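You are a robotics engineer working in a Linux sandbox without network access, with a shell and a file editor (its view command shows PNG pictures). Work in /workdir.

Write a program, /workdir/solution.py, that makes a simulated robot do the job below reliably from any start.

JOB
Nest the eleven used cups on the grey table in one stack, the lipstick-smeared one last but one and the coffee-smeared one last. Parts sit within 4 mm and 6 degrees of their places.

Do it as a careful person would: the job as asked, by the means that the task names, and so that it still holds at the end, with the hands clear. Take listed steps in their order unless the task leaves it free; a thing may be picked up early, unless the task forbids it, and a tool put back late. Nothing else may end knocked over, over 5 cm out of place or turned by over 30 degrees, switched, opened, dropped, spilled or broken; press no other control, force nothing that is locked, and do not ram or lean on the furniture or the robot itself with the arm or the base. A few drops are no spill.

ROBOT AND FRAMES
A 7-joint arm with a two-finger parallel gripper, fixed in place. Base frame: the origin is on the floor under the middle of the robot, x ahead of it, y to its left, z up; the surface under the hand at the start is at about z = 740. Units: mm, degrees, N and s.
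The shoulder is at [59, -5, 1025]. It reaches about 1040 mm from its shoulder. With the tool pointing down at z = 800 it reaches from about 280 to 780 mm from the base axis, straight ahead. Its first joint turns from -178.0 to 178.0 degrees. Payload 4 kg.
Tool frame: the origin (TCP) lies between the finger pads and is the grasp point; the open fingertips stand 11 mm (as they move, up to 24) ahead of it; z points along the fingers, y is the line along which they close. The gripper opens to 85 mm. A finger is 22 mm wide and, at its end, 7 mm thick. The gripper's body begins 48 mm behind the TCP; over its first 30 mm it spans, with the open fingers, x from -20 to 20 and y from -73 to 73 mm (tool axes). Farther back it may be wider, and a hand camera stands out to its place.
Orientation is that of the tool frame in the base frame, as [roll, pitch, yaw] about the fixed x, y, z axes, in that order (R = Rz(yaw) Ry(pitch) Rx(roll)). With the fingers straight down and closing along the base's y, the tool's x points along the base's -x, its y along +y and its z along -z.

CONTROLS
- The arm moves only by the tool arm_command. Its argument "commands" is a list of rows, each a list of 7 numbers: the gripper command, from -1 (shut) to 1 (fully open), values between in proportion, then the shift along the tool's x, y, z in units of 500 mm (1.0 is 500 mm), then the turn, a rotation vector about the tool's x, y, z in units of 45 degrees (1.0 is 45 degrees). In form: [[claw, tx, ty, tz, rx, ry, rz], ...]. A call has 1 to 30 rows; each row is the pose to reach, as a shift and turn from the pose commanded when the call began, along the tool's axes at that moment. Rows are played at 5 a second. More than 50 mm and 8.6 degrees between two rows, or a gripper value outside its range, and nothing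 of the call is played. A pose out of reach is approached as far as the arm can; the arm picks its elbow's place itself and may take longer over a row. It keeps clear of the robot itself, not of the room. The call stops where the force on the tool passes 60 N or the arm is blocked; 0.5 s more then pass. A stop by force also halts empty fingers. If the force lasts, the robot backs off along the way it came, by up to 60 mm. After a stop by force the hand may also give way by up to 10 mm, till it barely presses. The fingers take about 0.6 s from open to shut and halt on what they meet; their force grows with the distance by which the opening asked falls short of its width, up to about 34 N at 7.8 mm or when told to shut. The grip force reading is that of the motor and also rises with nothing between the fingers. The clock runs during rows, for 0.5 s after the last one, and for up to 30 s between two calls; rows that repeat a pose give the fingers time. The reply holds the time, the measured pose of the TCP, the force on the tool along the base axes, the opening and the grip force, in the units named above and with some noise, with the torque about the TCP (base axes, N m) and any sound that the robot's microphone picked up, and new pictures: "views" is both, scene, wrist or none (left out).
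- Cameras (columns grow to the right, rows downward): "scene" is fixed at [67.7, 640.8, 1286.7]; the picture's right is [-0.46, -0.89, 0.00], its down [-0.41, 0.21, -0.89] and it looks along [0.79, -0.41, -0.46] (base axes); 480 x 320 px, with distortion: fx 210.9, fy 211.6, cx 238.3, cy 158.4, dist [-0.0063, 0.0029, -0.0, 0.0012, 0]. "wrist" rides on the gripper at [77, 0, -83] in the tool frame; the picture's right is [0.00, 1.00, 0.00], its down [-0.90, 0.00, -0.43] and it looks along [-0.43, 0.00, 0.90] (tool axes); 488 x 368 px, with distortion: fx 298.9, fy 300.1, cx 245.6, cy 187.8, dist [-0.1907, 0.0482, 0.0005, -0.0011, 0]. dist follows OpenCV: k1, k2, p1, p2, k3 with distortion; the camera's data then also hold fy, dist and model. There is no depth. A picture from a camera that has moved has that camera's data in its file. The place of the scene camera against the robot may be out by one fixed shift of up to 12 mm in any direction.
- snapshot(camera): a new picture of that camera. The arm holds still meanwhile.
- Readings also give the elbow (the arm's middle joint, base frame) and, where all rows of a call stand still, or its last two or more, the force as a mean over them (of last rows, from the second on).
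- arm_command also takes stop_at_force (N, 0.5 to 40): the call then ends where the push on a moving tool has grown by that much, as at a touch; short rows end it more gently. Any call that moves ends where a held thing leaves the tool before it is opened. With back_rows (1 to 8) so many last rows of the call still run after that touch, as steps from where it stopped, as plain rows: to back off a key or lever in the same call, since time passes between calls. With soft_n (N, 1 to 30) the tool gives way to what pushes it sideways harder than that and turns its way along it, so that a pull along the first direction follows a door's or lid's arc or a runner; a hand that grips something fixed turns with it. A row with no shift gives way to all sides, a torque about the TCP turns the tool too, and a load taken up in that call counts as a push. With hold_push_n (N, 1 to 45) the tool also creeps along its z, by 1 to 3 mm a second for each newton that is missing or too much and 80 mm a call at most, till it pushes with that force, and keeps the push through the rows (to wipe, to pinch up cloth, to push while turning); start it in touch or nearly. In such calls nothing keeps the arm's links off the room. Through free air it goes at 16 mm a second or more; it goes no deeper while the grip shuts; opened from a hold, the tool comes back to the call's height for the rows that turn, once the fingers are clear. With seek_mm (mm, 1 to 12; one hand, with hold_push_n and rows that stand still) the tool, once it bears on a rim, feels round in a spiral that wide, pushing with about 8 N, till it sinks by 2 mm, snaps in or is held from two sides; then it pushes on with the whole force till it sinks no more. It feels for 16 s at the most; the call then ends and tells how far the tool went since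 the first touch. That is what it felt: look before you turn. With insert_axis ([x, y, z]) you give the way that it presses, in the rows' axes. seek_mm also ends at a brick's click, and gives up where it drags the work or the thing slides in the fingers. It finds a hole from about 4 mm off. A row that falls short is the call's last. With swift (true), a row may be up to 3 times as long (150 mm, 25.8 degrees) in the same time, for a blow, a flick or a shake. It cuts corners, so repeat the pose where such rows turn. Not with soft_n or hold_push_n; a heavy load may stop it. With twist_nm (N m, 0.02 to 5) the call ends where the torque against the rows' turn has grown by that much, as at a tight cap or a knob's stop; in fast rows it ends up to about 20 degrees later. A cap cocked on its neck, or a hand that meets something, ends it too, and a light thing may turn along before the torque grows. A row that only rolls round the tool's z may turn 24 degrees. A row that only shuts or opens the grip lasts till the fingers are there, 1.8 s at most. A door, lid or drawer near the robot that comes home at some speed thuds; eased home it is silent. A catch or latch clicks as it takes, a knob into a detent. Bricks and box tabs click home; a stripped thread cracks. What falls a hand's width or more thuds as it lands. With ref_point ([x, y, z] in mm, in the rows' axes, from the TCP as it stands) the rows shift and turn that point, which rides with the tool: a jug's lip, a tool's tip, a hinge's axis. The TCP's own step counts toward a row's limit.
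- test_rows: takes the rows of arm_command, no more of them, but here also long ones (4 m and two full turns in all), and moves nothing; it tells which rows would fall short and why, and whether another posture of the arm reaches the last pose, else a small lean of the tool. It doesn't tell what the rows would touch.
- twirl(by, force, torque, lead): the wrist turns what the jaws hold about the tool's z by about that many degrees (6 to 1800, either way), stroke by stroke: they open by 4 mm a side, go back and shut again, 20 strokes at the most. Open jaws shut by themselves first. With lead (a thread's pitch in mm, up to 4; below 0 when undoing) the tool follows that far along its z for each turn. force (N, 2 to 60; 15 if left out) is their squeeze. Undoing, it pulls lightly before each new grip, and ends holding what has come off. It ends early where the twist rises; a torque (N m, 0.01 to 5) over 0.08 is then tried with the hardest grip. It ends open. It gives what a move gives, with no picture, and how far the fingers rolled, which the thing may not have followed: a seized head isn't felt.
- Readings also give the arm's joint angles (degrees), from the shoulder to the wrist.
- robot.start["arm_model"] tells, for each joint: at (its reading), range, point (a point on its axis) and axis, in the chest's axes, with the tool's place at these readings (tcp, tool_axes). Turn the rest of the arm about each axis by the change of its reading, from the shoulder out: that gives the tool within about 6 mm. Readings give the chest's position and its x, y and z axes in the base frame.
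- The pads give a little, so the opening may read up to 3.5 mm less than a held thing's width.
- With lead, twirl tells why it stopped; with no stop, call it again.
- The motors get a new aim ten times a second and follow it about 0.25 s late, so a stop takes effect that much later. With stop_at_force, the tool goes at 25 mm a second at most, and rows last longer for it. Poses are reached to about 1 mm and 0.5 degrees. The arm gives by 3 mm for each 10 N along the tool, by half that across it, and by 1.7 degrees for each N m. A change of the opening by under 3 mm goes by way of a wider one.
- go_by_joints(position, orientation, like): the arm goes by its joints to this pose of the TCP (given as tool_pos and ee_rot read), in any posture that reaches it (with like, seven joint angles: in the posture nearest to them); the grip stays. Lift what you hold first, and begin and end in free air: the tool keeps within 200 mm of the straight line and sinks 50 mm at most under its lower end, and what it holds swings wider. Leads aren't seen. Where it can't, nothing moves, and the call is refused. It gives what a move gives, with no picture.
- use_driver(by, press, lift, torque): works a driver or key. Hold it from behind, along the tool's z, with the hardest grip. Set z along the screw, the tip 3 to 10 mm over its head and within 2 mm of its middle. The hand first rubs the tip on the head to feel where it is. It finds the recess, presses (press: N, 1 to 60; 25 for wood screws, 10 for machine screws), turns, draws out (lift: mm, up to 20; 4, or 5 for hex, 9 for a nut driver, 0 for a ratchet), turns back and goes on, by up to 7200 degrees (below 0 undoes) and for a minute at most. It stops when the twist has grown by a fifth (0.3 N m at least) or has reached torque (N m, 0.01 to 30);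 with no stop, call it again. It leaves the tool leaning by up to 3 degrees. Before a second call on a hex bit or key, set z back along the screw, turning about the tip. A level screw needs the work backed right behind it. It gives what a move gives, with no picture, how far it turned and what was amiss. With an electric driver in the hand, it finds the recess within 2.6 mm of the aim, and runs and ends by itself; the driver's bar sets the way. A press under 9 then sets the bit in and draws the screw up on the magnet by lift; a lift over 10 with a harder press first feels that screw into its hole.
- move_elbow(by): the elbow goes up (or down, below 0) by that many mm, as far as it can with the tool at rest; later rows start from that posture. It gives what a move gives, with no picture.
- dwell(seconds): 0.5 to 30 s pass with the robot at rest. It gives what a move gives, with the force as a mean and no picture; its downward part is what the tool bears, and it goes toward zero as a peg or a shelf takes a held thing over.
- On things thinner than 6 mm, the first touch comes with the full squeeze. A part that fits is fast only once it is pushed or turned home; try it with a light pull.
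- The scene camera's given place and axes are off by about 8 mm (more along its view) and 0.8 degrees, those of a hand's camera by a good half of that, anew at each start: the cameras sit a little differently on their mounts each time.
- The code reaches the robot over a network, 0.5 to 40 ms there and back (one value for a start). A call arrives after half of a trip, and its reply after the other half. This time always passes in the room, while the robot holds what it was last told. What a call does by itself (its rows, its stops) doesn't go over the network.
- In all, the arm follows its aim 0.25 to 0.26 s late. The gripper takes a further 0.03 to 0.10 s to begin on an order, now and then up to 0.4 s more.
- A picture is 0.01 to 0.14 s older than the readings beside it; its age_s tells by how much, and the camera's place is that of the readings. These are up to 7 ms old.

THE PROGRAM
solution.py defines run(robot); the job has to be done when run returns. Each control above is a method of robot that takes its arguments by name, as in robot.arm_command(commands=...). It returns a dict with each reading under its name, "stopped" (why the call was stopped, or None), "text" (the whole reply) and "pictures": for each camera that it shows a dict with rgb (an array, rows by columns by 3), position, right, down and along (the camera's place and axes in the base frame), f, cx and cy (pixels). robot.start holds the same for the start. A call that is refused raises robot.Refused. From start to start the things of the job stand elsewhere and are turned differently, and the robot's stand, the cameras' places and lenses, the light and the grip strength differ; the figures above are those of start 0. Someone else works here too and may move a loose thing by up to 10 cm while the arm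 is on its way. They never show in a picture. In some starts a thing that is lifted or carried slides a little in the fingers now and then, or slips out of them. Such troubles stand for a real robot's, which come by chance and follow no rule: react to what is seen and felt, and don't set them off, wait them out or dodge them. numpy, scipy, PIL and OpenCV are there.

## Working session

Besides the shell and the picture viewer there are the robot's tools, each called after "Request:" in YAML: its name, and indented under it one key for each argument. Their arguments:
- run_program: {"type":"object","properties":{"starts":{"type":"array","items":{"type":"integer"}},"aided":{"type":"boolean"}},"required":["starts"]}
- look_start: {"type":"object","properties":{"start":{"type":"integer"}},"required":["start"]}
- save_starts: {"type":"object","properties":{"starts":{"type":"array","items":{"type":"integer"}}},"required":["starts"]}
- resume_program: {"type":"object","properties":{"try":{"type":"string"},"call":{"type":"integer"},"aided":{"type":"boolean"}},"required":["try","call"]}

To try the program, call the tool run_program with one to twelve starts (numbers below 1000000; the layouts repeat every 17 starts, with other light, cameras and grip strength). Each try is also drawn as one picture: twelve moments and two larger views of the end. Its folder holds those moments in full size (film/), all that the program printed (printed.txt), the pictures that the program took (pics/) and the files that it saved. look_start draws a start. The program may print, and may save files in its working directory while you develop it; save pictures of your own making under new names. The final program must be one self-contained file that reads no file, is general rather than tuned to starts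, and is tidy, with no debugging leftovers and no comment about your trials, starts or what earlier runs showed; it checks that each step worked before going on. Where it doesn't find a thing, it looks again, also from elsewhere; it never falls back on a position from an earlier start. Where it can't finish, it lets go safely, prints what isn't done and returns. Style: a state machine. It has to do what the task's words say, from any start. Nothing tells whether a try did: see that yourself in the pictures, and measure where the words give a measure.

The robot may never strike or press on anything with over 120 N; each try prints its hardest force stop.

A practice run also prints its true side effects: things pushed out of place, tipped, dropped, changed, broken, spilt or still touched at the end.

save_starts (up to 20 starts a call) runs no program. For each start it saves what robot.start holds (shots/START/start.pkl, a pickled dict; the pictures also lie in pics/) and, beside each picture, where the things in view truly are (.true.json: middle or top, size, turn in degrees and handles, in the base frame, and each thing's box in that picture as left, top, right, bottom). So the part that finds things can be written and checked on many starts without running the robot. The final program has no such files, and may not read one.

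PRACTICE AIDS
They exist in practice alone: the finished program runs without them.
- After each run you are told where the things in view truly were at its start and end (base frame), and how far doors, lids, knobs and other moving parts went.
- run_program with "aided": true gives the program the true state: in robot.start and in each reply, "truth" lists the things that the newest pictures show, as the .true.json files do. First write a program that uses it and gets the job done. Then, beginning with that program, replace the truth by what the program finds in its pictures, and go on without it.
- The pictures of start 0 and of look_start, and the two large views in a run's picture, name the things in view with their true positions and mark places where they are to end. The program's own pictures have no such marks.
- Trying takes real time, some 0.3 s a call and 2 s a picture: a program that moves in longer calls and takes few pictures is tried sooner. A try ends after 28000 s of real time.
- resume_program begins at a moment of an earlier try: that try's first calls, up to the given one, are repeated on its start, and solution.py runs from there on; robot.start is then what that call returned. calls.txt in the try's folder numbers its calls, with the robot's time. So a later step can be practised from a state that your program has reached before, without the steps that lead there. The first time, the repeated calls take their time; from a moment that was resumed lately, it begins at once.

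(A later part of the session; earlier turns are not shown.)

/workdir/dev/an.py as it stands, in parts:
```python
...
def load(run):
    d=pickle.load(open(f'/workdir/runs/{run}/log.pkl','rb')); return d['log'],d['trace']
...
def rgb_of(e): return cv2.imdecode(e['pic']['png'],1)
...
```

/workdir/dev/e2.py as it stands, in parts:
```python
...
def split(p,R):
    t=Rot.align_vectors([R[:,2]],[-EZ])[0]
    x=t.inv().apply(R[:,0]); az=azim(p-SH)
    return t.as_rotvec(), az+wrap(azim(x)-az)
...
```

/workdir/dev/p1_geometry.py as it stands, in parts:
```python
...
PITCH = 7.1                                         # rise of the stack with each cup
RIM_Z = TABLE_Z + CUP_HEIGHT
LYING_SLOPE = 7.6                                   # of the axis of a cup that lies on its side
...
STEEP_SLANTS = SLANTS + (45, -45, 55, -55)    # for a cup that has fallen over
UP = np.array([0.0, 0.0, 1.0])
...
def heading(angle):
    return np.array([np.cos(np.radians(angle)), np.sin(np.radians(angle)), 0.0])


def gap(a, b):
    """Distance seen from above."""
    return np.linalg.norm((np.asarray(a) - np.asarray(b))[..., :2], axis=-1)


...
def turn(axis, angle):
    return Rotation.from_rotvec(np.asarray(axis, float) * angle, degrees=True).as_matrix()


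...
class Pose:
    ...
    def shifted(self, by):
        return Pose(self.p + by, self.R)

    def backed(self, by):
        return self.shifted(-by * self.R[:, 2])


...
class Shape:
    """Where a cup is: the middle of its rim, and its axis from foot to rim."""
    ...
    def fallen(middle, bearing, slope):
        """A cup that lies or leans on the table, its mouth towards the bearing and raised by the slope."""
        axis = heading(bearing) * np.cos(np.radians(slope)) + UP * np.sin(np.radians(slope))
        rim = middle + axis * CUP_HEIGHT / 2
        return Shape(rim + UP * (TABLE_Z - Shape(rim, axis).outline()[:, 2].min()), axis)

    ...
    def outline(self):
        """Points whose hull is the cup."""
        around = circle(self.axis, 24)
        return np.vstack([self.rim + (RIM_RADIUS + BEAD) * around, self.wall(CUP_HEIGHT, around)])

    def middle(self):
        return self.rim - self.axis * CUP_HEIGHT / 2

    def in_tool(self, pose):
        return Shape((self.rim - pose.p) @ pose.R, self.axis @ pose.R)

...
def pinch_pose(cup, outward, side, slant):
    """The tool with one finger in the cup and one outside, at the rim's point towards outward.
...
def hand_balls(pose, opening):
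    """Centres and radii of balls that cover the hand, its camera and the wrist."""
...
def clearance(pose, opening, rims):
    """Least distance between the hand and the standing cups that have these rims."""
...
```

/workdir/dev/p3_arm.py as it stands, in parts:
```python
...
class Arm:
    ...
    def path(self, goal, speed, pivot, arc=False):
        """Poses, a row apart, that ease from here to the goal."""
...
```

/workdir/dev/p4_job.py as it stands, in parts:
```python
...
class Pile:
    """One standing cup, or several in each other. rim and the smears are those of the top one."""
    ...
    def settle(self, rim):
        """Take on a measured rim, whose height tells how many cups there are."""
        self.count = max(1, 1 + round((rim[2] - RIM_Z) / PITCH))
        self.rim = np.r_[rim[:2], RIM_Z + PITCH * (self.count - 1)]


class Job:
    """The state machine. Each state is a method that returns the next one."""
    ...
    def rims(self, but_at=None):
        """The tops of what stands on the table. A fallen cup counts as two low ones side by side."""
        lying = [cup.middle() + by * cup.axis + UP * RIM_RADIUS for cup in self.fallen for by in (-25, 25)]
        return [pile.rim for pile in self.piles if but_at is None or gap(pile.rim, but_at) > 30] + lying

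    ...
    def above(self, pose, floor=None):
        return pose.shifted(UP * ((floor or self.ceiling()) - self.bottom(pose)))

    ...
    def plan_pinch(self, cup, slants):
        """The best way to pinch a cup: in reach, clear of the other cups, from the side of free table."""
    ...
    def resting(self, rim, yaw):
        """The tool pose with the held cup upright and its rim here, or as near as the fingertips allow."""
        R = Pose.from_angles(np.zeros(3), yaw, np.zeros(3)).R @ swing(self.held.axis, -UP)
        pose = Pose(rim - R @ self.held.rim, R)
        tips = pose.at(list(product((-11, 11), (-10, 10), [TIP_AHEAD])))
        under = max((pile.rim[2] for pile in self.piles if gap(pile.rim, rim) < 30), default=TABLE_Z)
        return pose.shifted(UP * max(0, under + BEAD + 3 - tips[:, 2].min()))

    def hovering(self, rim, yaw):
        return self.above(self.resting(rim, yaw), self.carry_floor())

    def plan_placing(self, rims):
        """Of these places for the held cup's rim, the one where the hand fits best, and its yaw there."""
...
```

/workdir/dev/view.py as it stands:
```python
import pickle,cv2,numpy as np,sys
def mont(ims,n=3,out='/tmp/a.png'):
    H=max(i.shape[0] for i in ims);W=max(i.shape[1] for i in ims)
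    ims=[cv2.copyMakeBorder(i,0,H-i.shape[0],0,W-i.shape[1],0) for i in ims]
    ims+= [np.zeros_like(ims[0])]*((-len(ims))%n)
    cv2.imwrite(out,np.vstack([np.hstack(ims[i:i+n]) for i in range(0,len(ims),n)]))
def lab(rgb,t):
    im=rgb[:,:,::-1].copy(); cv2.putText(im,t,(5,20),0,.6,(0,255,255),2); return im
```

Request:
run_program:
  starts: [34,56,57,36,37,38,41,52]
  aided: true

```text
start 34: the program ran to its end; ended at 469 s after 255 calls; force stops 0; side effects: none; picture: runs/015_start34/film.png
truly, at the start (base frame, mm): white-banded paper cup middle [432.0, 286.0, 794.0], turned 51.0 degrees; white-banded paper cup middle [395.0, 175.0, 794.0], turned -136.0 degrees; white-banded paper cup middle [758.0, -79.0, 794.0], turned 96.0 degrees; white-banded paper cup middle [513.0, 110.0, 794.0], turned 180.0 degrees; white-banded paper cup middle [476.0, 436.0, 794.0], turned -139.0 degrees; white-banded paper cup middle [604.0, 19.0, 794.0], turned -87.0 degrees; white-banded paper cup middle [714.0, 54.0, 794.0], turned -41.0 degrees; white-banded paper cup middle [362.0, 385.0, 794.0], turned 36.0 degrees; white-banded paper cup middle [598.0, 541.0, 794.0], turned 148.0 degrees; lipstick-smeared banded cup middle [626.0, 135.0, 794.0], turned -15.0 degrees; coffee-smeared banded cup middle [537.0, 223.0, 794.0], turned -15.0 degrees
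truly, at the end (base frame, mm): white-banded paper cup middle [432.0, 286.0, 794.0], turned 51.0 degrees; white-banded paper cup middle [432.0, 286.0, 801.0], turned -37.0 degrees; white-banded paper cup middle [432.0, 287.0, 851.0], turned 107.0 degrees; white-banded paper cup middle [432.0, 287.0, 822.0], turned 173.0 degrees; white-banded paper cup middle [432.0, 286.0, 815.0], turned -98.0 degrees; white-banded paper cup middle [432.0, 287.0, 836.0], turned -83.0 degrees; white-banded paper cup middle [432.0, 287.0, 844.0], turned -38.0 degrees; white-banded paper cup middle [432.0, 286.0, 808.0], turned 35.0 degrees; white-banded paper cup middle [432.0, 287.0, 829.0], turned 174.0 degrees; lipstick-smeared banded cup middle [432.0, 287.0, 858.0], turned 67.0 degrees; coffee-smeared banded cup middle [432.0, 287.0, 865.0], turned -14.0 degrees
The cup slipped out of the fingers.
HOOK pushes cup 9 at [626. 136. 848.] towards 342 roll -32 9
HOOK pushed
The cup slipped out of the fingers.
The cups are nested in one stack, the lipstick one last but one and the coffee one last.

start 56: the program ran to its end; ended at 530 s after 273 calls; force stops 0; side effects: none; picture: runs/015_start56/film.png
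truly, at the start (base frame, mm): white-banded paper cup middle [448.0, 16.0, 794.0], turned -5.0 degrees; white-banded paper cup middle [341.0, -60.0, 794.0], turned 45.0 degrees; white-banded paper cup middle [332.0, -452.0, 794.0], turned 79.0 degrees; white-banded paper cup middle [341.0, -185.0, 794.0], turned 135.0 degrees; white-banded paper cup middle [550.0, 65.0, 794.0], turned -180.0 degrees; white-banded paper cup middle [318.0, -305.0, 794.0], turned -92.0 degrees; white-banded paper cup middle [438.0, -372.0, 794.0], turned -90.0 degrees; white-banded paper cup middle [341.0, 65.0, 794.0], turned -45.0 degrees; white-banded paper cup middle [680.0, 55.0, 794.0], turned -168.0 degrees; lipstick-smeared banded cup middle [433.0, -246.0, 794.0], turned -73.0 degrees; coffee-smeared banded cup middle [444.0, -101.0, 794.0], turned -81.0 degrees; square post middle [535.0, -335.0, 815.0], turned 90.0 degrees; square post middle [535.0, -280.0, 815.0], turned 90.0 degrees; parts holder middle [535.0, -245.0, 752.0], turned 90.0 degrees; menu sign middle [535.0, -188.0, 776.0], turned 90.0 degrees
truly, at the end (base frame, mm): white-banded paper cup middle [449.0, 15.0, 794.0], turned -4.0 degrees; white-banded paper cup middle [449.0, 15.0, 815.0], turned 48.0 degrees; white-banded paper cup middle [448.0, 15.0, 844.0], turned 82.0 degrees; white-banded paper cup middle [449.0, 15.0, 822.0], turned 137.0 degrees; white-banded paper cup middle [449.0, 15.0, 801.0], turned 177.0 degrees; white-banded paper cup middle [449.0, 15.0, 851.0], turned -144.0 degrees; white-banded paper cup middle [449.0, 15.0, 836.0], turned -81.0 degrees; white-banded paper cup middle [449.0, 15.0, 808.0], turned -46.0 degrees; white-banded paper cup middle [449.0, 15.0, 829.0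], turned 176.0 degrees; lipstick-smeared banded cup middle [449.0, 15.0, 858.0], turned -64.0 degrees; coffee-smeared banded cup middle [449.0, 15.0, 865.0], turned -51.0 degrees; square post middle [535.0, -335.0, 815.0], turned 90.0 degrees; square post middle [535.0, -280.0, 815.0], turned 90.0 degrees
HOOK pushes cup 6 at [ 318. -304.  848.] towards 101 roll 151 17
HOOK pushed
The cup is not where it was.
A cup stands in the way of the fallen one.
The cups are nested in one stack, the lipstick one last but one and the coffee one last.

start 57: the program ran to its end; ended at 507 s after 262 calls; force stops 0; side effects: none; picture: runs/015_start57/film.png
truly, at the start (base frame, mm): white-banded paper cup middle [450.0, -39.0, 794.0], turned 2.0 degrees; white-banded paper cup middle [341.0, -110.0, 794.0], turned 45.0 degrees; white-banded paper cup middle [334.0, -501.0, 794.0], turned 95.0 degrees; white-banded paper cup middle [341.0, -235.0, 794.0], turned 135.0 degrees; white-banded paper cup middle [558.0, 29.0, 794.0], turned 178.0 degrees; white-banded paper cup middle [339.0, -369.0, 794.0], turned -135.0 degrees; white-banded paper cup middle [438.0, -422.0, 794.0], turned -90.0 degrees; white-banded paper cup middle [341.0, 15.0, 794.0], turned -45.0 degrees; white-banded paper cup middle [694.0, 22.0, 794.0], turned 14.0 degrees; lipstick-smeared banded cup middle [438.0, -297.0, 794.0], turned -60.0 degrees; coffee-smeared banded cup middle [440.0, -167.0, 794.0], turned -67.0 degrees; square post middle [535.0, -385.0, 815.0], turned 90.0 degrees; square post middle [535.0, -330.0, 815.0], turned 90.0 degrees; menu sign middle [535.0, -238.0, 776.0], turned 90.0 degrees; parts holder middle [535.0, -295.0, 752.0], turned 90.0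 degrees
truly, at the end (base frame, mm): white-banded paper cup middle [452.0, -39.0, 794.0], turned 2.0 degrees; white-banded paper cup middle [452.0, -39.0, 815.0], turned 45.0 degrees; white-banded paper cup middle [452.0, -39.0, 851.0], turned 94.0 degrees; white-banded paper cup middle [452.0, -39.0, 822.0], turned 135.0 degrees; white-banded paper cup middle [452.0, -39.0, 808.0], turned 158.0 degrees; white-banded paper cup middle [452.0, -39.0, 836.0], turned -135.0 degrees; white-banded paper cup middle [452.0, -39.0, 844.0], turned -90.0 degrees; white-banded paper cup middle [452.0, -39.0, 801.0], turned -36.0 degrees; white-banded paper cup middle [452.0, -39.0, 829.0], turned -1.0 degrees; lipstick-smeared banded cup middle [452.0, -39.0, 858.0], turned -116.0 degrees; coffee-smeared banded cup middle [452.0, -39.0, 865.0], turned -69.0 degrees; square post middle [535.0, -385.0, 815.0], turned 90.0 degrees; square post middle [535.0, -330.0, 815.0], turned 90.0 degrees
HOOK pushes cup 9 at [ 438. -297.  848.] towards 126 roll 164 16
HOOK pushed
A cup stands in the way of the fallen one.
The cups are nested in one stack, the lipstick one last but one and the coffee one last.

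start 36: the program ran to its end; ended at 304 s after 178 calls; force stops 0; side effects: none; picture: runs/015_start36/film.png
truly, at the start (base frame, mm): white-banded paper cup middle [446.0, 258.0, 794.0], turned 40.0 degrees; white-banded paper cup middle [425.0, 128.0, 794.0], turned 90.0 degrees; white-banded paper cup middle [792.0, -120.0, 794.0], turned 119.0 degrees; white-banded paper cup middle [513.0, 39.0, 794.0], turned 180.0 degrees; white-banded paper cup middle [493.0, 363.0, 794.0], turned -128.0 degrees; white-banded paper cup middle [602.0, -49.0, 794.0], turned -90.0 degrees; white-banded paper cup middle [716.0, -12.0, 794.0], turned -44.0 degrees; white-banded paper cup middle [337.0, 216.0, 794.0], turned 0.0 degrees; white-banded paper cup middle [577.0, 481.0, 794.0], turned 47.0 degrees; lipstick-smeared banded cup middle [626.0, 64.0, 794.0], turned -15.0 degrees; coffee-smeared banded cup middle [530.0, 159.0, 794.0], turned -20.0 degrees; menu sign middle [653.0, 175.0, 776.0], turned 135.0 degrees; red dripper lid middle [581.0, 284.0, 757.0], turned 135.0 degrees; square post middle [718.0, 109.0, 815.0], turned 135.0 degrees; coffee glass middle [704.0, 251.0, 781.0], turned 135.0 degrees; parts holder middle [693.0, 134.0, 752.0], turned 135.0 degrees
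truly, at the end (base frame, mm): white-banded paper cup middle [446.0, 258.0, 794.0], turned 39.0 degrees; white-banded paper cup middle [446.0, 258.0, 815.0], turned 94.0 degrees; white-banded paper cup middle [447.0, 258.0, 851.0], turned 121.0 degrees; white-banded paper cup middle [446.0, 258.0, 822.0], turned -177.0 degrees; white-banded paper cup middle [446.0, 258.0, 801.0], turned -128.0 degrees; white-banded paper cup middle [446.0, 258.0, 837.0], turned -89.0 degrees; white-banded paper cup middle [447.0, 258.0, 844.0], turned -44.0 degrees; white-banded paper cup middle [446.0, 258.0, 808.0], turned 3.0 degrees; white-banded paper cup middle [447.0, 258.0, 829.0], turned 18.0 degrees; lipstick-smeared banded cup middle [690.0, 15.0, 774.0], turned 35.0 degrees; coffee-smeared banded cup middle [530.0, 159.0, 794.0], turned -20.0 degrees; red dripper lid middle [581.0, 284.0, 757.0], turned 135.0 degrees
HOOK pushes cup 9 at [626.  64. 848.] towards 319 roll -48 2
HOOK pushed
Not done: 9 of the 11 cups are in the stack. A fallen cup lies out of reach.

start 37: the program ran to its end; ended at 426 s after 235 calls; force stops 0; side effects: none; picture: runs/015_start37/film.png
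truly, at the start (base frame, mm): white-banded paper cup middle [414.0, 276.0, 794.0], turned 45.0 degrees; white-banded paper cup middle [390.0, 163.0, 794.0], turned 90.0 degrees; white-banded paper cup middle [704.0, -127.0, 794.0], turned -109.0 degrees; white-banded paper cup middle [478.0, 75.0, 794.0], turned -180.0 degrees; white-banded paper cup middle [445.0, 422.0, 794.0], turned -138.0 degrees; white-banded paper cup middle [566.0, -13.0, 794.0], turned -90.0 degrees; white-banded paper cup middle [679.0, 11.0, 794.0], turned -45.0 degrees; white-banded paper cup middle [301.0, 252.0, 794.0], turned 0.0 degrees; white-banded paper cup middle [568.0, 505.0, 794.0], turned 28.0 degrees; lipstick-smeared banded cup middle [590.0, 100.0, 794.0], turned -15.0 degrees; coffee-smeared banded cup middle [502.0, 188.0, 794.0], turned -15.0 degrees; menu sign middle [617.0, 210.0, 776.0], turned 135.0 degrees; square post middle [682.0, 145.0, 815.0], turned 135.0 degrees; parts holder middle [658.0, 170.0, 752.0], turned 135.0 degrees; square post middle [721.0, 106.0, 815.0], turned 135.0 degrees; red dripper lid middle [546.0, 320.0, 757.0], turned 135.0 degrees
truly, at the end (base frame, mm): white-banded paper cup middle [414.0, 277.0, 794.0], turned 45.0 degrees; white-banded paper cup middle [414.0, 277.0, 808.0], turned 145.0 degrees; white-banded paper cup middle [414.0, 277.0, 851.0], turned -113.0 degrees; white-banded paper cup middle [413.0, 277.0, 822.0], turned -179.0 degrees; white-banded paper cup middle [414.0, 277.0, 815.0], turned -143.0 degrees; white-banded paper cup middle [414.0, 277.0, 836.0], turned -89.0 degrees; white-banded paper cup middle [414.0, 277.0, 844.0], turned -44.0 degrees; white-banded paper cup middle [414.0, 277.0, 801.0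], turned 12.0 degrees; white-banded paper cup middle [414.0, 277.0, 829.0], turned 31.0 degrees; lipstick-smeared banded cup middle [414.0, 277.0, 858.0], turned -15.0 degrees; coffee-smeared banded cup middle [414.0, 277.0, 865.0], turned -15.0 degrees; square post middle [721.0, 106.0, 815.0], turned 135.0 degrees; square post middle [682.0, 145.0, 815.0], turned 135.0 degrees
HOOK pushes cup 9 at [591.  99. 848.] towards 293 roll -78 44
HOOK pushed
The cup is not made out in the fingers.
The cups are nested in one stack, the lipstick one last but one and the coffee one last.

start 38: the program ran to its end; ended at 389 s after 215 calls; force stops 0; side effects: none; picture: runs/015_start38/film.png
truly, at the start (base frame, mm): white-banded paper cup middle [443.0, 186.0, 794.0], turned 55.0 degrees; white-banded paper cup middle [425.0, 57.0, 794.0], turned 90.0 degrees; white-banded paper cup middle [708.0, -239.0, 794.0], turned 134.0 degrees; white-banded paper cup middle [513.0, -31.0, 794.0], turned 180.0 degrees; white-banded paper cup middle [486.0, 312.0, 794.0], turned -133.0 degrees; white-banded paper cup middle [602.0, -120.0, 794.0], turned -90.0 degrees; white-banded paper cup middle [714.0, -95.0, 794.0], turned -45.0 degrees; white-banded paper cup middle [337.0, 146.0, 794.0], turned 0.0 degrees; white-banded paper cup middle [603.0, 408.0, 794.0], turned 24.0 degrees; lipstick-smeared banded cup middle [626.0, -6.0, 794.0], turned -15.0 degrees; coffee-smeared banded cup middle [531.0, 92.0, 794.0], turned -30.0 degrees
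truly, at the end (base frame, mm): white-banded paper cup middle [443.0, 187.0, 794.0], turned 55.0 degrees; white-banded paper cup middle [443.0, 187.0, 808.0], turned 146.0 degrees; white-banded paper cup middle [444.0, 187.0, 851.0], turned 136.0 degrees; white-banded paper cup middle [444.0, 187.0, 822.0], turned -177.0 degrees; white-banded paper cup middle [443.0, 187.0, 815.0], turned -131.0 degrees; white-banded paper cup middle [444.0, 187.0, 836.0], turned -86.0 degrees; white-banded paper cup middle [444.0, 187.0, 844.0], turned -41.0 degrees; white-banded paper cup middle [443.0, 187.0, 801.0], turned 12.0 degrees; white-banded paper cup middle [444.0, 187.0, 829.0], turned 12.0 degrees; lipstick-smeared banded cup middle [444.0, 187.0, 858.0], turned -11.0 degrees; coffee-smeared banded cup middle [444.0, 187.0, 865.0], turned -29.0 degrees
HOOK pushes cup 9 at [626.  -6. 848.] towards 173 roll 173 3
HOOK pushed
The cups are nested in one stack, the lipstick one last but one and the coffee one last.

start 41: the program ran to its end; ended at 474 s after 255 calls; force stops 0; side effects: none; picture: runs/015_start41/film.png
truly, at the start (base frame, mm): white-banded paper cup middle [378.0, 312.0, 794.0], turned 45.0 degrees; white-banded paper cup middle [354.0, 199.0, 794.0], turned 90.0 degrees; white-banded paper cup middle [667.0, -80.0, 794.0], turned 140.0 degrees; white-banded paper cup middle [443.0, 110.0, 794.0], turned 180.0 degrees; white-banded paper cup middle [392.0, 446.0, 794.0], turned -54.0 degrees; white-banded paper cup middle [531.0, 22.0, 794.0], turned -90.0 degrees; white-banded paper cup middle [643.0, 47.0, 794.0], turned -45.0 degrees; white-banded paper cup middle [266.0, 287.0, 794.0], turned 0.0 degrees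; white-banded paper cup middle [484.0, 510.0, 794.0], turned 40.0 degrees; lipstick-smeared banded cup middle [555.0, 135.0, 794.0], turned -15.0 degrees; coffee-smeared banded cup middle [467.0, 223.0, 794.0], turned -15.0 degrees; red dripper lid middle [511.0, 355.0, 757.0], turned 135.0 degrees; menu sign middle [582.0, 245.0, 776.0], turned 135.0 degrees; coffee glass middle [633.0, 322.0, 781.0], turned 135.0 degrees; teal dripper lid middle [591.0, 435.0, 757.0], turned 135.0 degrees; square post middle [647.0, 180.0, 815.0], turned 135.0 degrees
truly, at the end (base frame, mm): white-banded paper cup middle [378.0, 310.0, 794.0], turned 46.0 degrees; white-banded paper cup middle [378.0, 310.0, 808.0], turned 138.0 degrees; white-banded paper cup middle [378.0, 311.0, 851.0], turned 142.0 degrees; white-banded paper cup middle [378.0, 310.0, 822.0], turned -178.0 degrees; white-banded paper cup middle [378.0, 310.0, 815.0], turned -56.0 degrees; white-banded paper cup middle [378.0, 310.0, 836.0], turned -90.0 degrees; white-banded paper cup middle [378.0, 311.0, 844.0], turned -44.0 degrees; white-banded paper cup middle [378.0, 310.0, 801.0], turned 18.0 degrees; white-banded paper cup middle [378.0, 310.0, 829.0], turned 60.0 degrees; lipstick-smeared banded cup middle [378.0, 311.0, 858.0], turned -93.0 degrees; coffee-smeared banded cup middle [378.0, 311.0, 865.0], turned -17.0 degrees; square post middle [686.0, 141.0, 815.0], turned 135.0 degrees; square post middle [647.0, 180.0, 815.0], turned 135.0 degrees
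HOOK pushes cup 9 at [555. 135. 848.] towards 177 roll 162 4
HOOK pushed
A cup stands in the way of the fallen one.
The cups are nested in one stack, the lipstick one last but one and the coffee one last.

start 52: the program ran to its end; ended at 462 s after 251 calls; force stops 0; side effects: none; picture: runs/015_start52/film.png
truly, at the start (base frame, mm): white-banded paper cup middle [97.0, 438.0, 794.0], turned 90.0 degrees; white-banded paper cup middle [160.0, 341.0, 794.0], turned 135.0 degrees; white-banded paper cup middle [576.0, 328.0, 794.0], turned -170.0 degrees; white-banded paper cup middle [285.0, 341.0, 794.0], turned -135.0 degrees; white-banded paper cup middle [16.0, 545.0, 794.0], turned 167.0 degrees; white-banded paper cup middle [410.0, 341.0, 794.0], turned -45.0 degrees; white-banded paper cup middle [472.0, 438.0, 794.0], turned 0.0 degrees; white-banded paper cup middle [35.0, 341.0, 794.0], turned 45.0 degrees; white-banded paper cup middle [39.0, 676.0, 794.0], turned 88.0 degrees; lipstick-smeared banded cup middle [347.0, 438.0, 794.0], turned 30.0 degrees; coffee-smeared banded cup middle [222.0, 438.0, 794.0], turned 30.0 degrees; red dripper lid middle [160.0, 562.0, 757.0], turned -180.0 degrees; menu sign middle [288.0, 535.0, 776.0], turned -180.0 degrees; teal dripper lid middle [160.0, 676.0, 757.0], turned -180.0 degrees; coffee glass middle [270.0, 625.0, 781.0], turned -180.0 degrees; square post middle [380.0, 535.0, 815.0], turned -180.0 degrees
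truly, at the end (base frame, mm): white-banded paper cup middle [97.0, 438.0, 794.0], turned 90.0 degrees; white-banded paper cup middle [97.0, 438.0, 808.0], turned -168.0 degrees; white-banded paper cup middle [97.0, 439.0, 851.0], turned -175.0 degrees; white-banded paper cup middle [97.0, 439.0, 822.0], turned -129.0 degrees; white-banded paper cup middle [97.0, 438.0, 815.0], turned 170.0 degrees; white-banded paper cup middle [96.0, 439.0, 836.0], turned -43.0 degrees; white-banded paper cup middle [97.0, 439.0, 844.0], turned 1.0 degrees; white-banded paper cup middle [97.0, 438.0, 801.0], turned 66.0 degrees; white-banded paper cup middle [96.0, 439.0, 829.0], turned 81.0 degrees; lipstick-smeared banded cup middle [97.0, 439.0, 858.0], turned 44.0 degrees; coffee-smeared banded cup middle [97.0, 439.0, 865.0], turned 29.0 degrees; square post middle [435.0, 535.0, 815.0], turned -180.0 degrees; square post middle [380.0, 535.0, 815.0], turned -180.0 degrees
The cup is not where it was.
HOOK pushes cup 9 at [347. 438. 848.] towards 331 roll -86 48
HOOK pushed
The cup is not made out in the fingers.
The cups are nested in one stack, the lipstick one last but one and the coffee one last.
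```

```bash
cd /workdir/dev; cat > rec.py <<'E'
from an import *
ims=[]
for run in sorted(glob.glob(f'/workdir/runs/{sys.argv[1]}*')):
    run=run.split('/')[-1]; log,tr=load(run); print(run); on=False
    for e in log:
        if e['state']=='pinch_fallen': on=True
        if e['state']=='search': on=False
        r=e['read']
        if on:
            tl=[(t['centre'],t['tilt']) for t in (e['truth'] or []) if t['tilt']>3]
            if e['call']=='snapshot' or r['stopped']: print(' ',e['n'],e['state'][:8],e['call'][:4],np.round(r['tool_pos']).astype(int),np.round(r['joint angles']).astype(int),r['opening'],(r['stopped'] or '')[:40],tl)
            if 'pic' in e: ims.append(lab(rgb_of(e),f"{run[4:]} {e['n']} {e['state']}"))
if ims: mont([cv2.resize(i,None,fx=.7,fy=.7,interpolation=cv2.INTER_AREA) for i in ims[:24]],6)
E
python3 rec.py 015; python3 an.py 015 | cut -c1-420
```

```text
015_start34
  191 pinch_fa snap [708  19 814] [-16  67   3  50 -44  80  16] 24.5  [([653.0, 37.0, 774.0], 82)]
  194 lift snap [ 708   19 1010] [-16  58   2  34 -43  99  -1] 7.0  [([654.0, 38.0, 971.0], 82)]
  196 lift snap [ 707   19 1040] [-16  58   2  29 -43 103  -5] 7.0  [([653.0, 38.0, 1000.0], 82)]
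  198 put_down snap [ 617   55 1047] [ 79  45  75 108  27  24 -72] 7.0  [([607.0, 16.0, 990.0], 6)]
015_start36
015_start37
  182 pinch_fa snap [676 -10 797] [ -6  64  20  53 -42  82 -21] 23.7  [([620.0, 26.0, 774.0], 82)]
  185 lift snap [676 -10 993] [ -8  56  21  35 -41 105 -34] 7.7  [([621.0, 27.0, 970.0], 83)]
  187 lift snap [ 676  -10 1024] [ -9  56  20  28 -42 110 -38] 7.7  [([622.0, 27.0, 1000.0], 83)]
  189 put_down snap [ 598   14 1048] [ 64  43  60  89  22  57 -76] 7.3  []
015_start38
015_start41
  202 pinch_fa snap [416 158 788] [  40   34    0  138  117   23 -160] 23.7  [([477.0, 125.0, 774.0], 82)]
  205 lift snap [417 158 984] [ 32   4  -8 122  34  40 -69] 7.3  [([477.0, 126.0, 970.0], 82)]
  207 put_down snap [ 394  207 1048] [ -4  29  -3  95 -44  93 -61] 7.3  []
  209 put_down arm_ [389 208 853] [ -4  48  -4 105 -46  70 -40] 7.3 stopped in row 10: the force on the tool []
015_start52
  196 pinch_fa snap [476 388 798] [ 32  54   6  75 -35  63 -28] 23.9  [([411.0, 390.0, 774.0], 82)]
  199 lift snap [476 387 995] [ 32  41   7  62 -31  86 -41] 7.6  [([411.0, 390.0, 971.0], 82)]
  201 lift snap [ 476  387 1025] [ 32  40   7  58 -30  90 -43] 7.6  [([411.0, 390.0, 1001.0], 82)]
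  203 put_down snap [ 416  382 1048] [ 96  36  33  87  40  70 -94] 7.6  []
015_start56
  204 pinch_fa snap [ 310 -161  778] [   1   40    0  134   65   36 -142] 23.9  [([290.0, -228.0, 774.0], 82)]
  207 lift snap [ 309 -161  974] [  -6   10   -8  123   37   66 -100] 7.9  [([291.0, -227.0, 970.0], 82)]
  209 put_down snap [ 375  -79 1046] [-51  24   1 103 -40  95 -53] 7.9  []
  211 put_down arm_ [375 -74 852] [-51  44   0 114 -43  68 -33] 7.9 stopped in row 10: the force on the tool []
015_start57
  211 pinch_fa snap [ 387 -165  789] [  -2   34    6  139  107   22 -164] 24.0  [([389.0, -234.0, 774.0], 82)]
  214 lift snap [ 387 -166  984] [ -7   3   0 124  36  45 -82] 7.3  [([390.0, -235.0, 969.0], 82)]
  216 put_down snap [ 377 -128 1050] [-47  29  10  93 -38 104 -50] 7.3  []
  218 put_down arm_ [ 377 -125  852] [-48  48   8 103 -40  80 -32] 7.3 stopped in row 10: the force on the tool []
015_start34 mount [-0.2 -0.1  0.4 -0.1  0.2  0.1] ['#8 call156 unsure', '#8 call156 search', '#9 call183 search', '#10 call196 before put_down: drim=[ 2. -4.  0.] ang=7 slant=55', '#10 call196 put_down', '#10 call204 search', '#11 call215 unsure', '#11 call215 search'] [(156, 'lift', 'in row 18: the held thing left the tool; t'), (215, 'lift', 'in row 12: the held thing left the tool; t')]
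015_start36 mount [-2.8  5.1 -6.   0.2  0.1  0.1] ['#8 call172 search'] []
015_start37 mount [ 0.6 -1.7  5.9 -0.1  0.  -0.1] ['#8 call174 search', '#9 call187 unsure', '#9 call187 put_down', '#9 call195 search'] []
015_start38 mount [  1.7   1.7 -14.2  -0.1  -0.1   0.3] ['#8 call175 search'] []
015_start41 mount [-0.4 -3.9  6.1  0.   0.3  0.1] ['#8 call172 search', '#9 call184 put_down', '#9 call192 search', '#10 call205 put_down', '#10 call213 search'] [(209, 'put_down', 'in row 10: the force on the tool changed b')]
015_start52 mount [ 1.7  5.4  0.1 -0.1  0.2 -0. ] ['#2 call73 search', '#8 call188 search', '#9 call201 unsure', '#9 call201 put_down', '#9 call209 search'] []
015_start56 mount [ 1.1  0.  14.3 -0.1  0.1  0. ] ['#5 call127 search', '#6 call149 search', '#7 call162 before carry: drim=[ 1. -2. 33.] ang=11 slant=0', '#8 call186 put_down', '#8 call194 search', '#9 call207 put_down', '#9 call215 search'] [(211, 'put_down', 'in row 10: the force on the tool changed b')]
015_start57 mount [-4.1  2.3  8.   0.1 -0.  -0.2] ['#8 call176 search', '#8 call178 search', '#8 call180 search', '#9 call193 put_down', '#9 call201 search', '#10 call214 put_down', '#10 call222 search'] [(218, 'put_down', 'in row 10: the force on the tool changed b')]
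```

View /tmp/a.png

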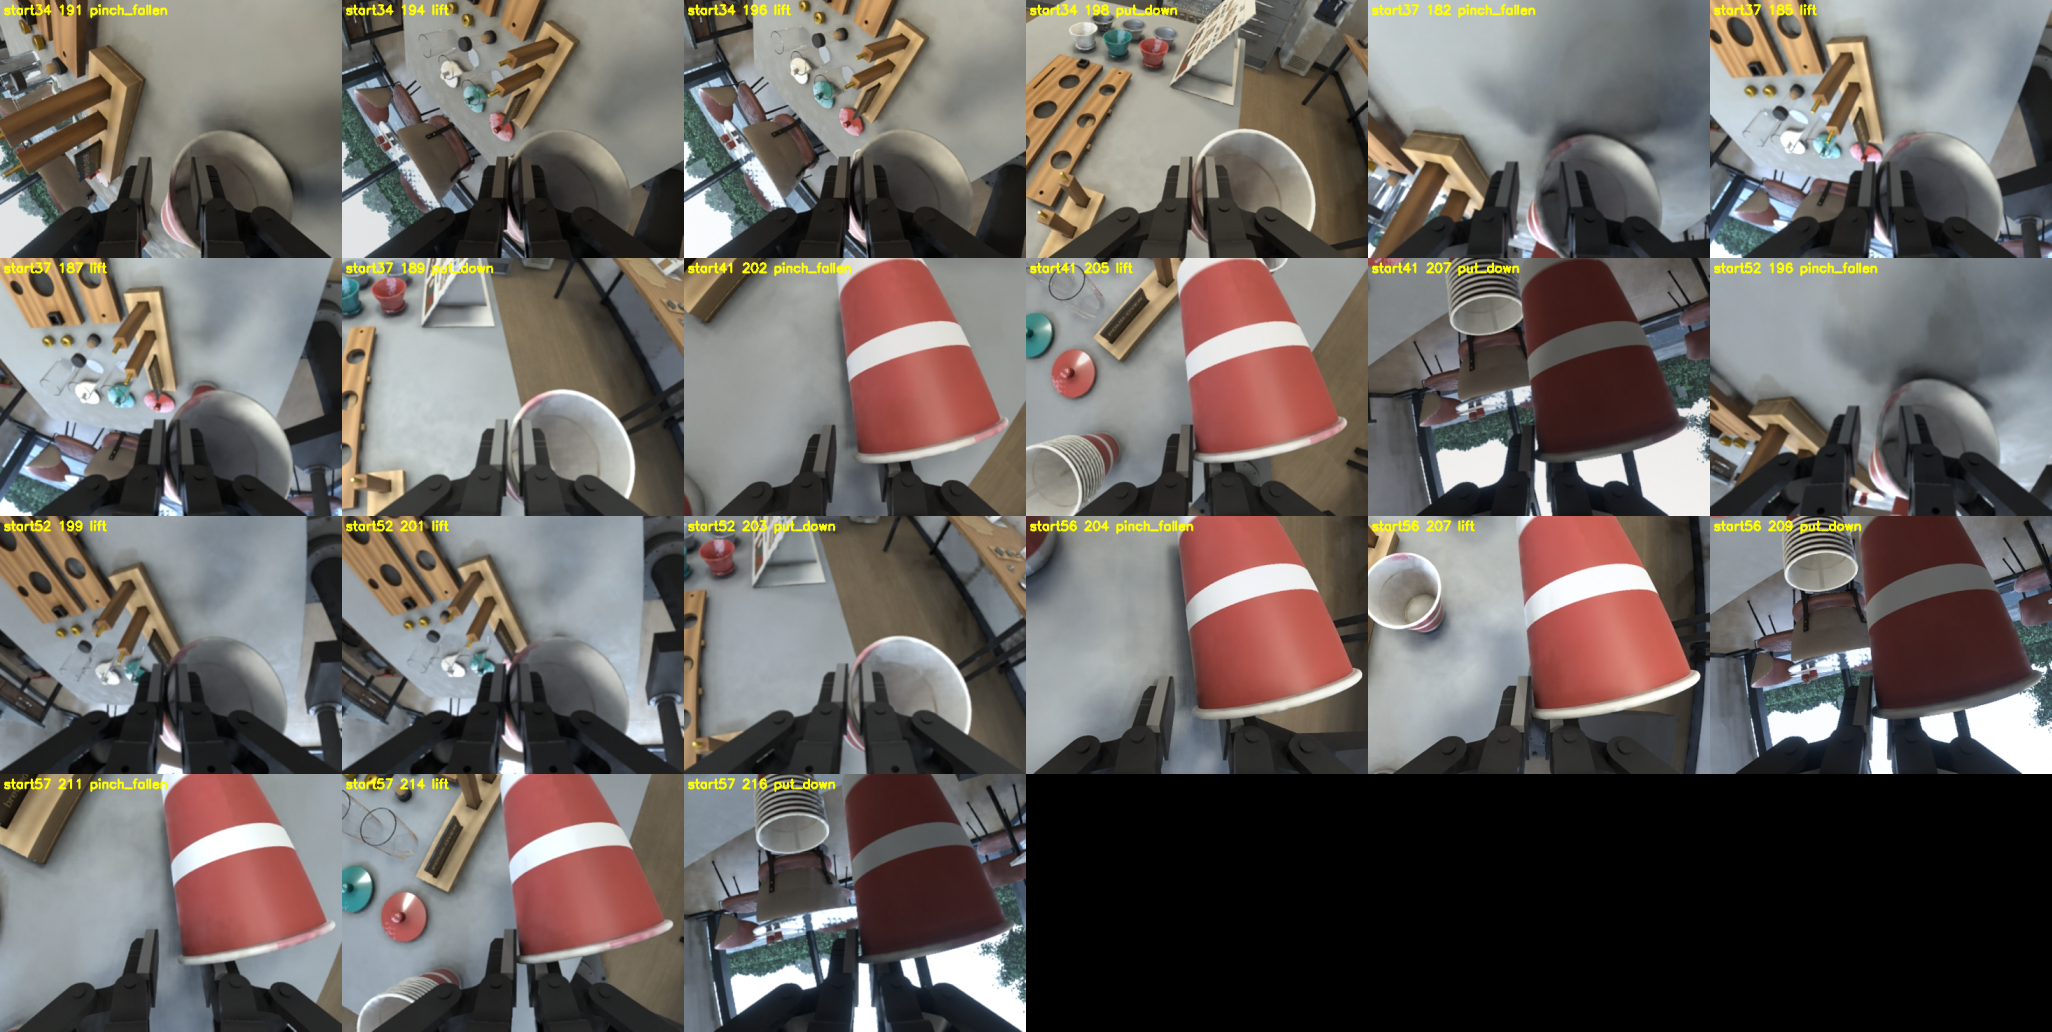

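```bash
cd /workdir/dev; cat > mc.py <<'E'
from an import *
exec(open('p3_arm.py').read()); exec(open('p4_job.py').read())
import json
from multiprocessing import Pool
class R: Refused=Exception
def box_dist(c,t):
    l=(c-t['centre'])@turn(UP,t['yaw']); return np.linalg.norm(np.maximum(abs(l)-np.array(t['size'])/2,0),axis=-1)
def clutter(lay,cups):
    # the clutter keeps its place against the table: take it from layout 14 by way of two fixed sites
    d=json.load(open(f'/workdir/shots/{lay}/pics/000_scene.true.json')); return [t for t in d if t['size'][2]!=108]
def f(seed):
    rng=np.random.default_rng(seed); lay=[0,1,4,5,9,12,13,14][seed%8]
    r=R(); r.start=pickle.load(open(f'/workdir/shots/{lay}/start.pkl','rb')); job=Job(r)
    d=json.load(open(f'/workdir/shots/{lay}/pics/000_scene.true.json')); cups=[t for t in d if t['size'][2]==108]
    if len(cups)<11: return None
    cl=clutter(lay,cups)
    job.piles=[Pile(np.r_[t['centre'][:2],RIM_Z]) for t in cups]; job.sites=[p.rim for p in job.piles]
    plain=[p for p,t in zip(job.piles,cups) if 'white' in t['name']]
    job.stack=max(plain,key=job.shelter); job.stack.settle(job.stack.rim+UP*8*PITCH)
    job.piles=[p for p in job.piles if p not in plain or p is job.stack]
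    while True:
        s=job.sites[rng.integers(11)]; foot=s+(job.stack.rim-s)*rng.uniform()**2+np.r_[rng.normal(0,35,2),0]; b=rng.uniform(0,360)
        cup=Shape.fallen(foot+heading(b)*60,b,LYING_SLOPE); o=cup.outline(); o=np.vstack([o,(o[:24]+o[24:])/2])
        if min(gap(o,p.rim).min() for p in job.piles)>34 and min(box_dist(o,t).min() for t in cl)>0 and gap(job.sites,cup.middle()).min()<110: break
    g=job.plan_pinch(cup,STEEP_SLANTS)
    if g is None: return 'reach'
    pose=pinch_pose(cup,*g); ps=[pose,pose.backed(35),pose.backed(35).shifted(UP*40)]
    if min(clearance(p,24,[job.stack.rim]) for p in ps)<-4: return 'stack'
    if min((box_dist(c,t)-r_).min() for p in ps for c,r_ in [hand_balls(p,24)] for t in cl)<-4: return 'clutter'
    job.held=cup.in_tool(pose); job.aside=True; job.arm.grip=0
    up=job.above(pose,936); job.arm.reading=dict(tool_pos=up.p,ee_rot=Rotation.from_matrix(up.R).as_euler('xyz',degrees=True))
    rim,yaw=job.plan_placing([np.r_[s[:2],RIM_Z+1] for s in job.sites if all(gap(s,p.rim)>88 for p in job.piles)])
    if rim is None: return 'noplace'
    p=job.resting(rim,yaw); c,r_=hand_balls(p,24)
    if min((box_dist(c,t)-r_).min() for t in cl)<0 or clearance(p,24,job.rims())<0: return 'placeclutter'
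    return 'ok' if all(map(job.arm.reaches,job.arm.path(job.hovering(rim,yaw),200,job.held.middle())[2:])) else 'ok-rough'
if __name__=='__main__':
    with Pool(4) as P: print(Counter(P.map(f,range(400))))
E
time python3 mc.py
```

```text
multiprocessing.pool.RemoteTraceback: 
"""
Traceback (most recent call last):
  File "/workdir/dev/mc.py", line 14, in f
    d=json.load(open(f'/workdir/shots/{lay}/pics/000_scene.true.json')); cups=[t for t in d if t['size'][2]==108]
                                                                                               ~^^^^^^^^
TypeError: string indices must be integers, not 'str'
"""

The above exception was the direct cause of the following exception:

Traceback (most recent call last):
  File "/workdir/dev/mc.py", line 38, in <module>
    with Pool(4) as P: print(Counter(P.map(f,range(400))))
                                     ~~~~~^^^^^^^^^^^^^^
TypeError: string indices must be integers, not 'str'

real	0m0.647s
user	0m0.821s
sys	0m0.120s
```

```bash
cd /workdir/dev; sed -i "s/\.true\.json'));/.true.json'))['things'];/g" mc.py; time python3 mc.py
```

```text
Counter({'ok': 308, 'reach': 71, 'placeclutter': 11, 'clutter': 6, 'stack': 4})
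real	1m6.120s
user	2m9.349s
sys	0m1.028s
```

```bash
cd /workdir/dev; sed -i "s/if g is None: return 'reach'/if g is None: return ('reach',int(gap(cup.rim,job.arm.shoulder)\/\/100*100),int(abs(wrap(b-azimuth(cup.rim-job.arm.shoulder)))\/\/45*45))/" mc.py; python3 mc.py
```

```text
Counter({'ok': 308, ('reach', 600, 0): 28, ('reach', 700, 0): 24, ('reach', 500, 0): 17, 'placeclutter': 11, 'clutter': 6, 'stack': 4, ('reach', 800, 0): 2})
```

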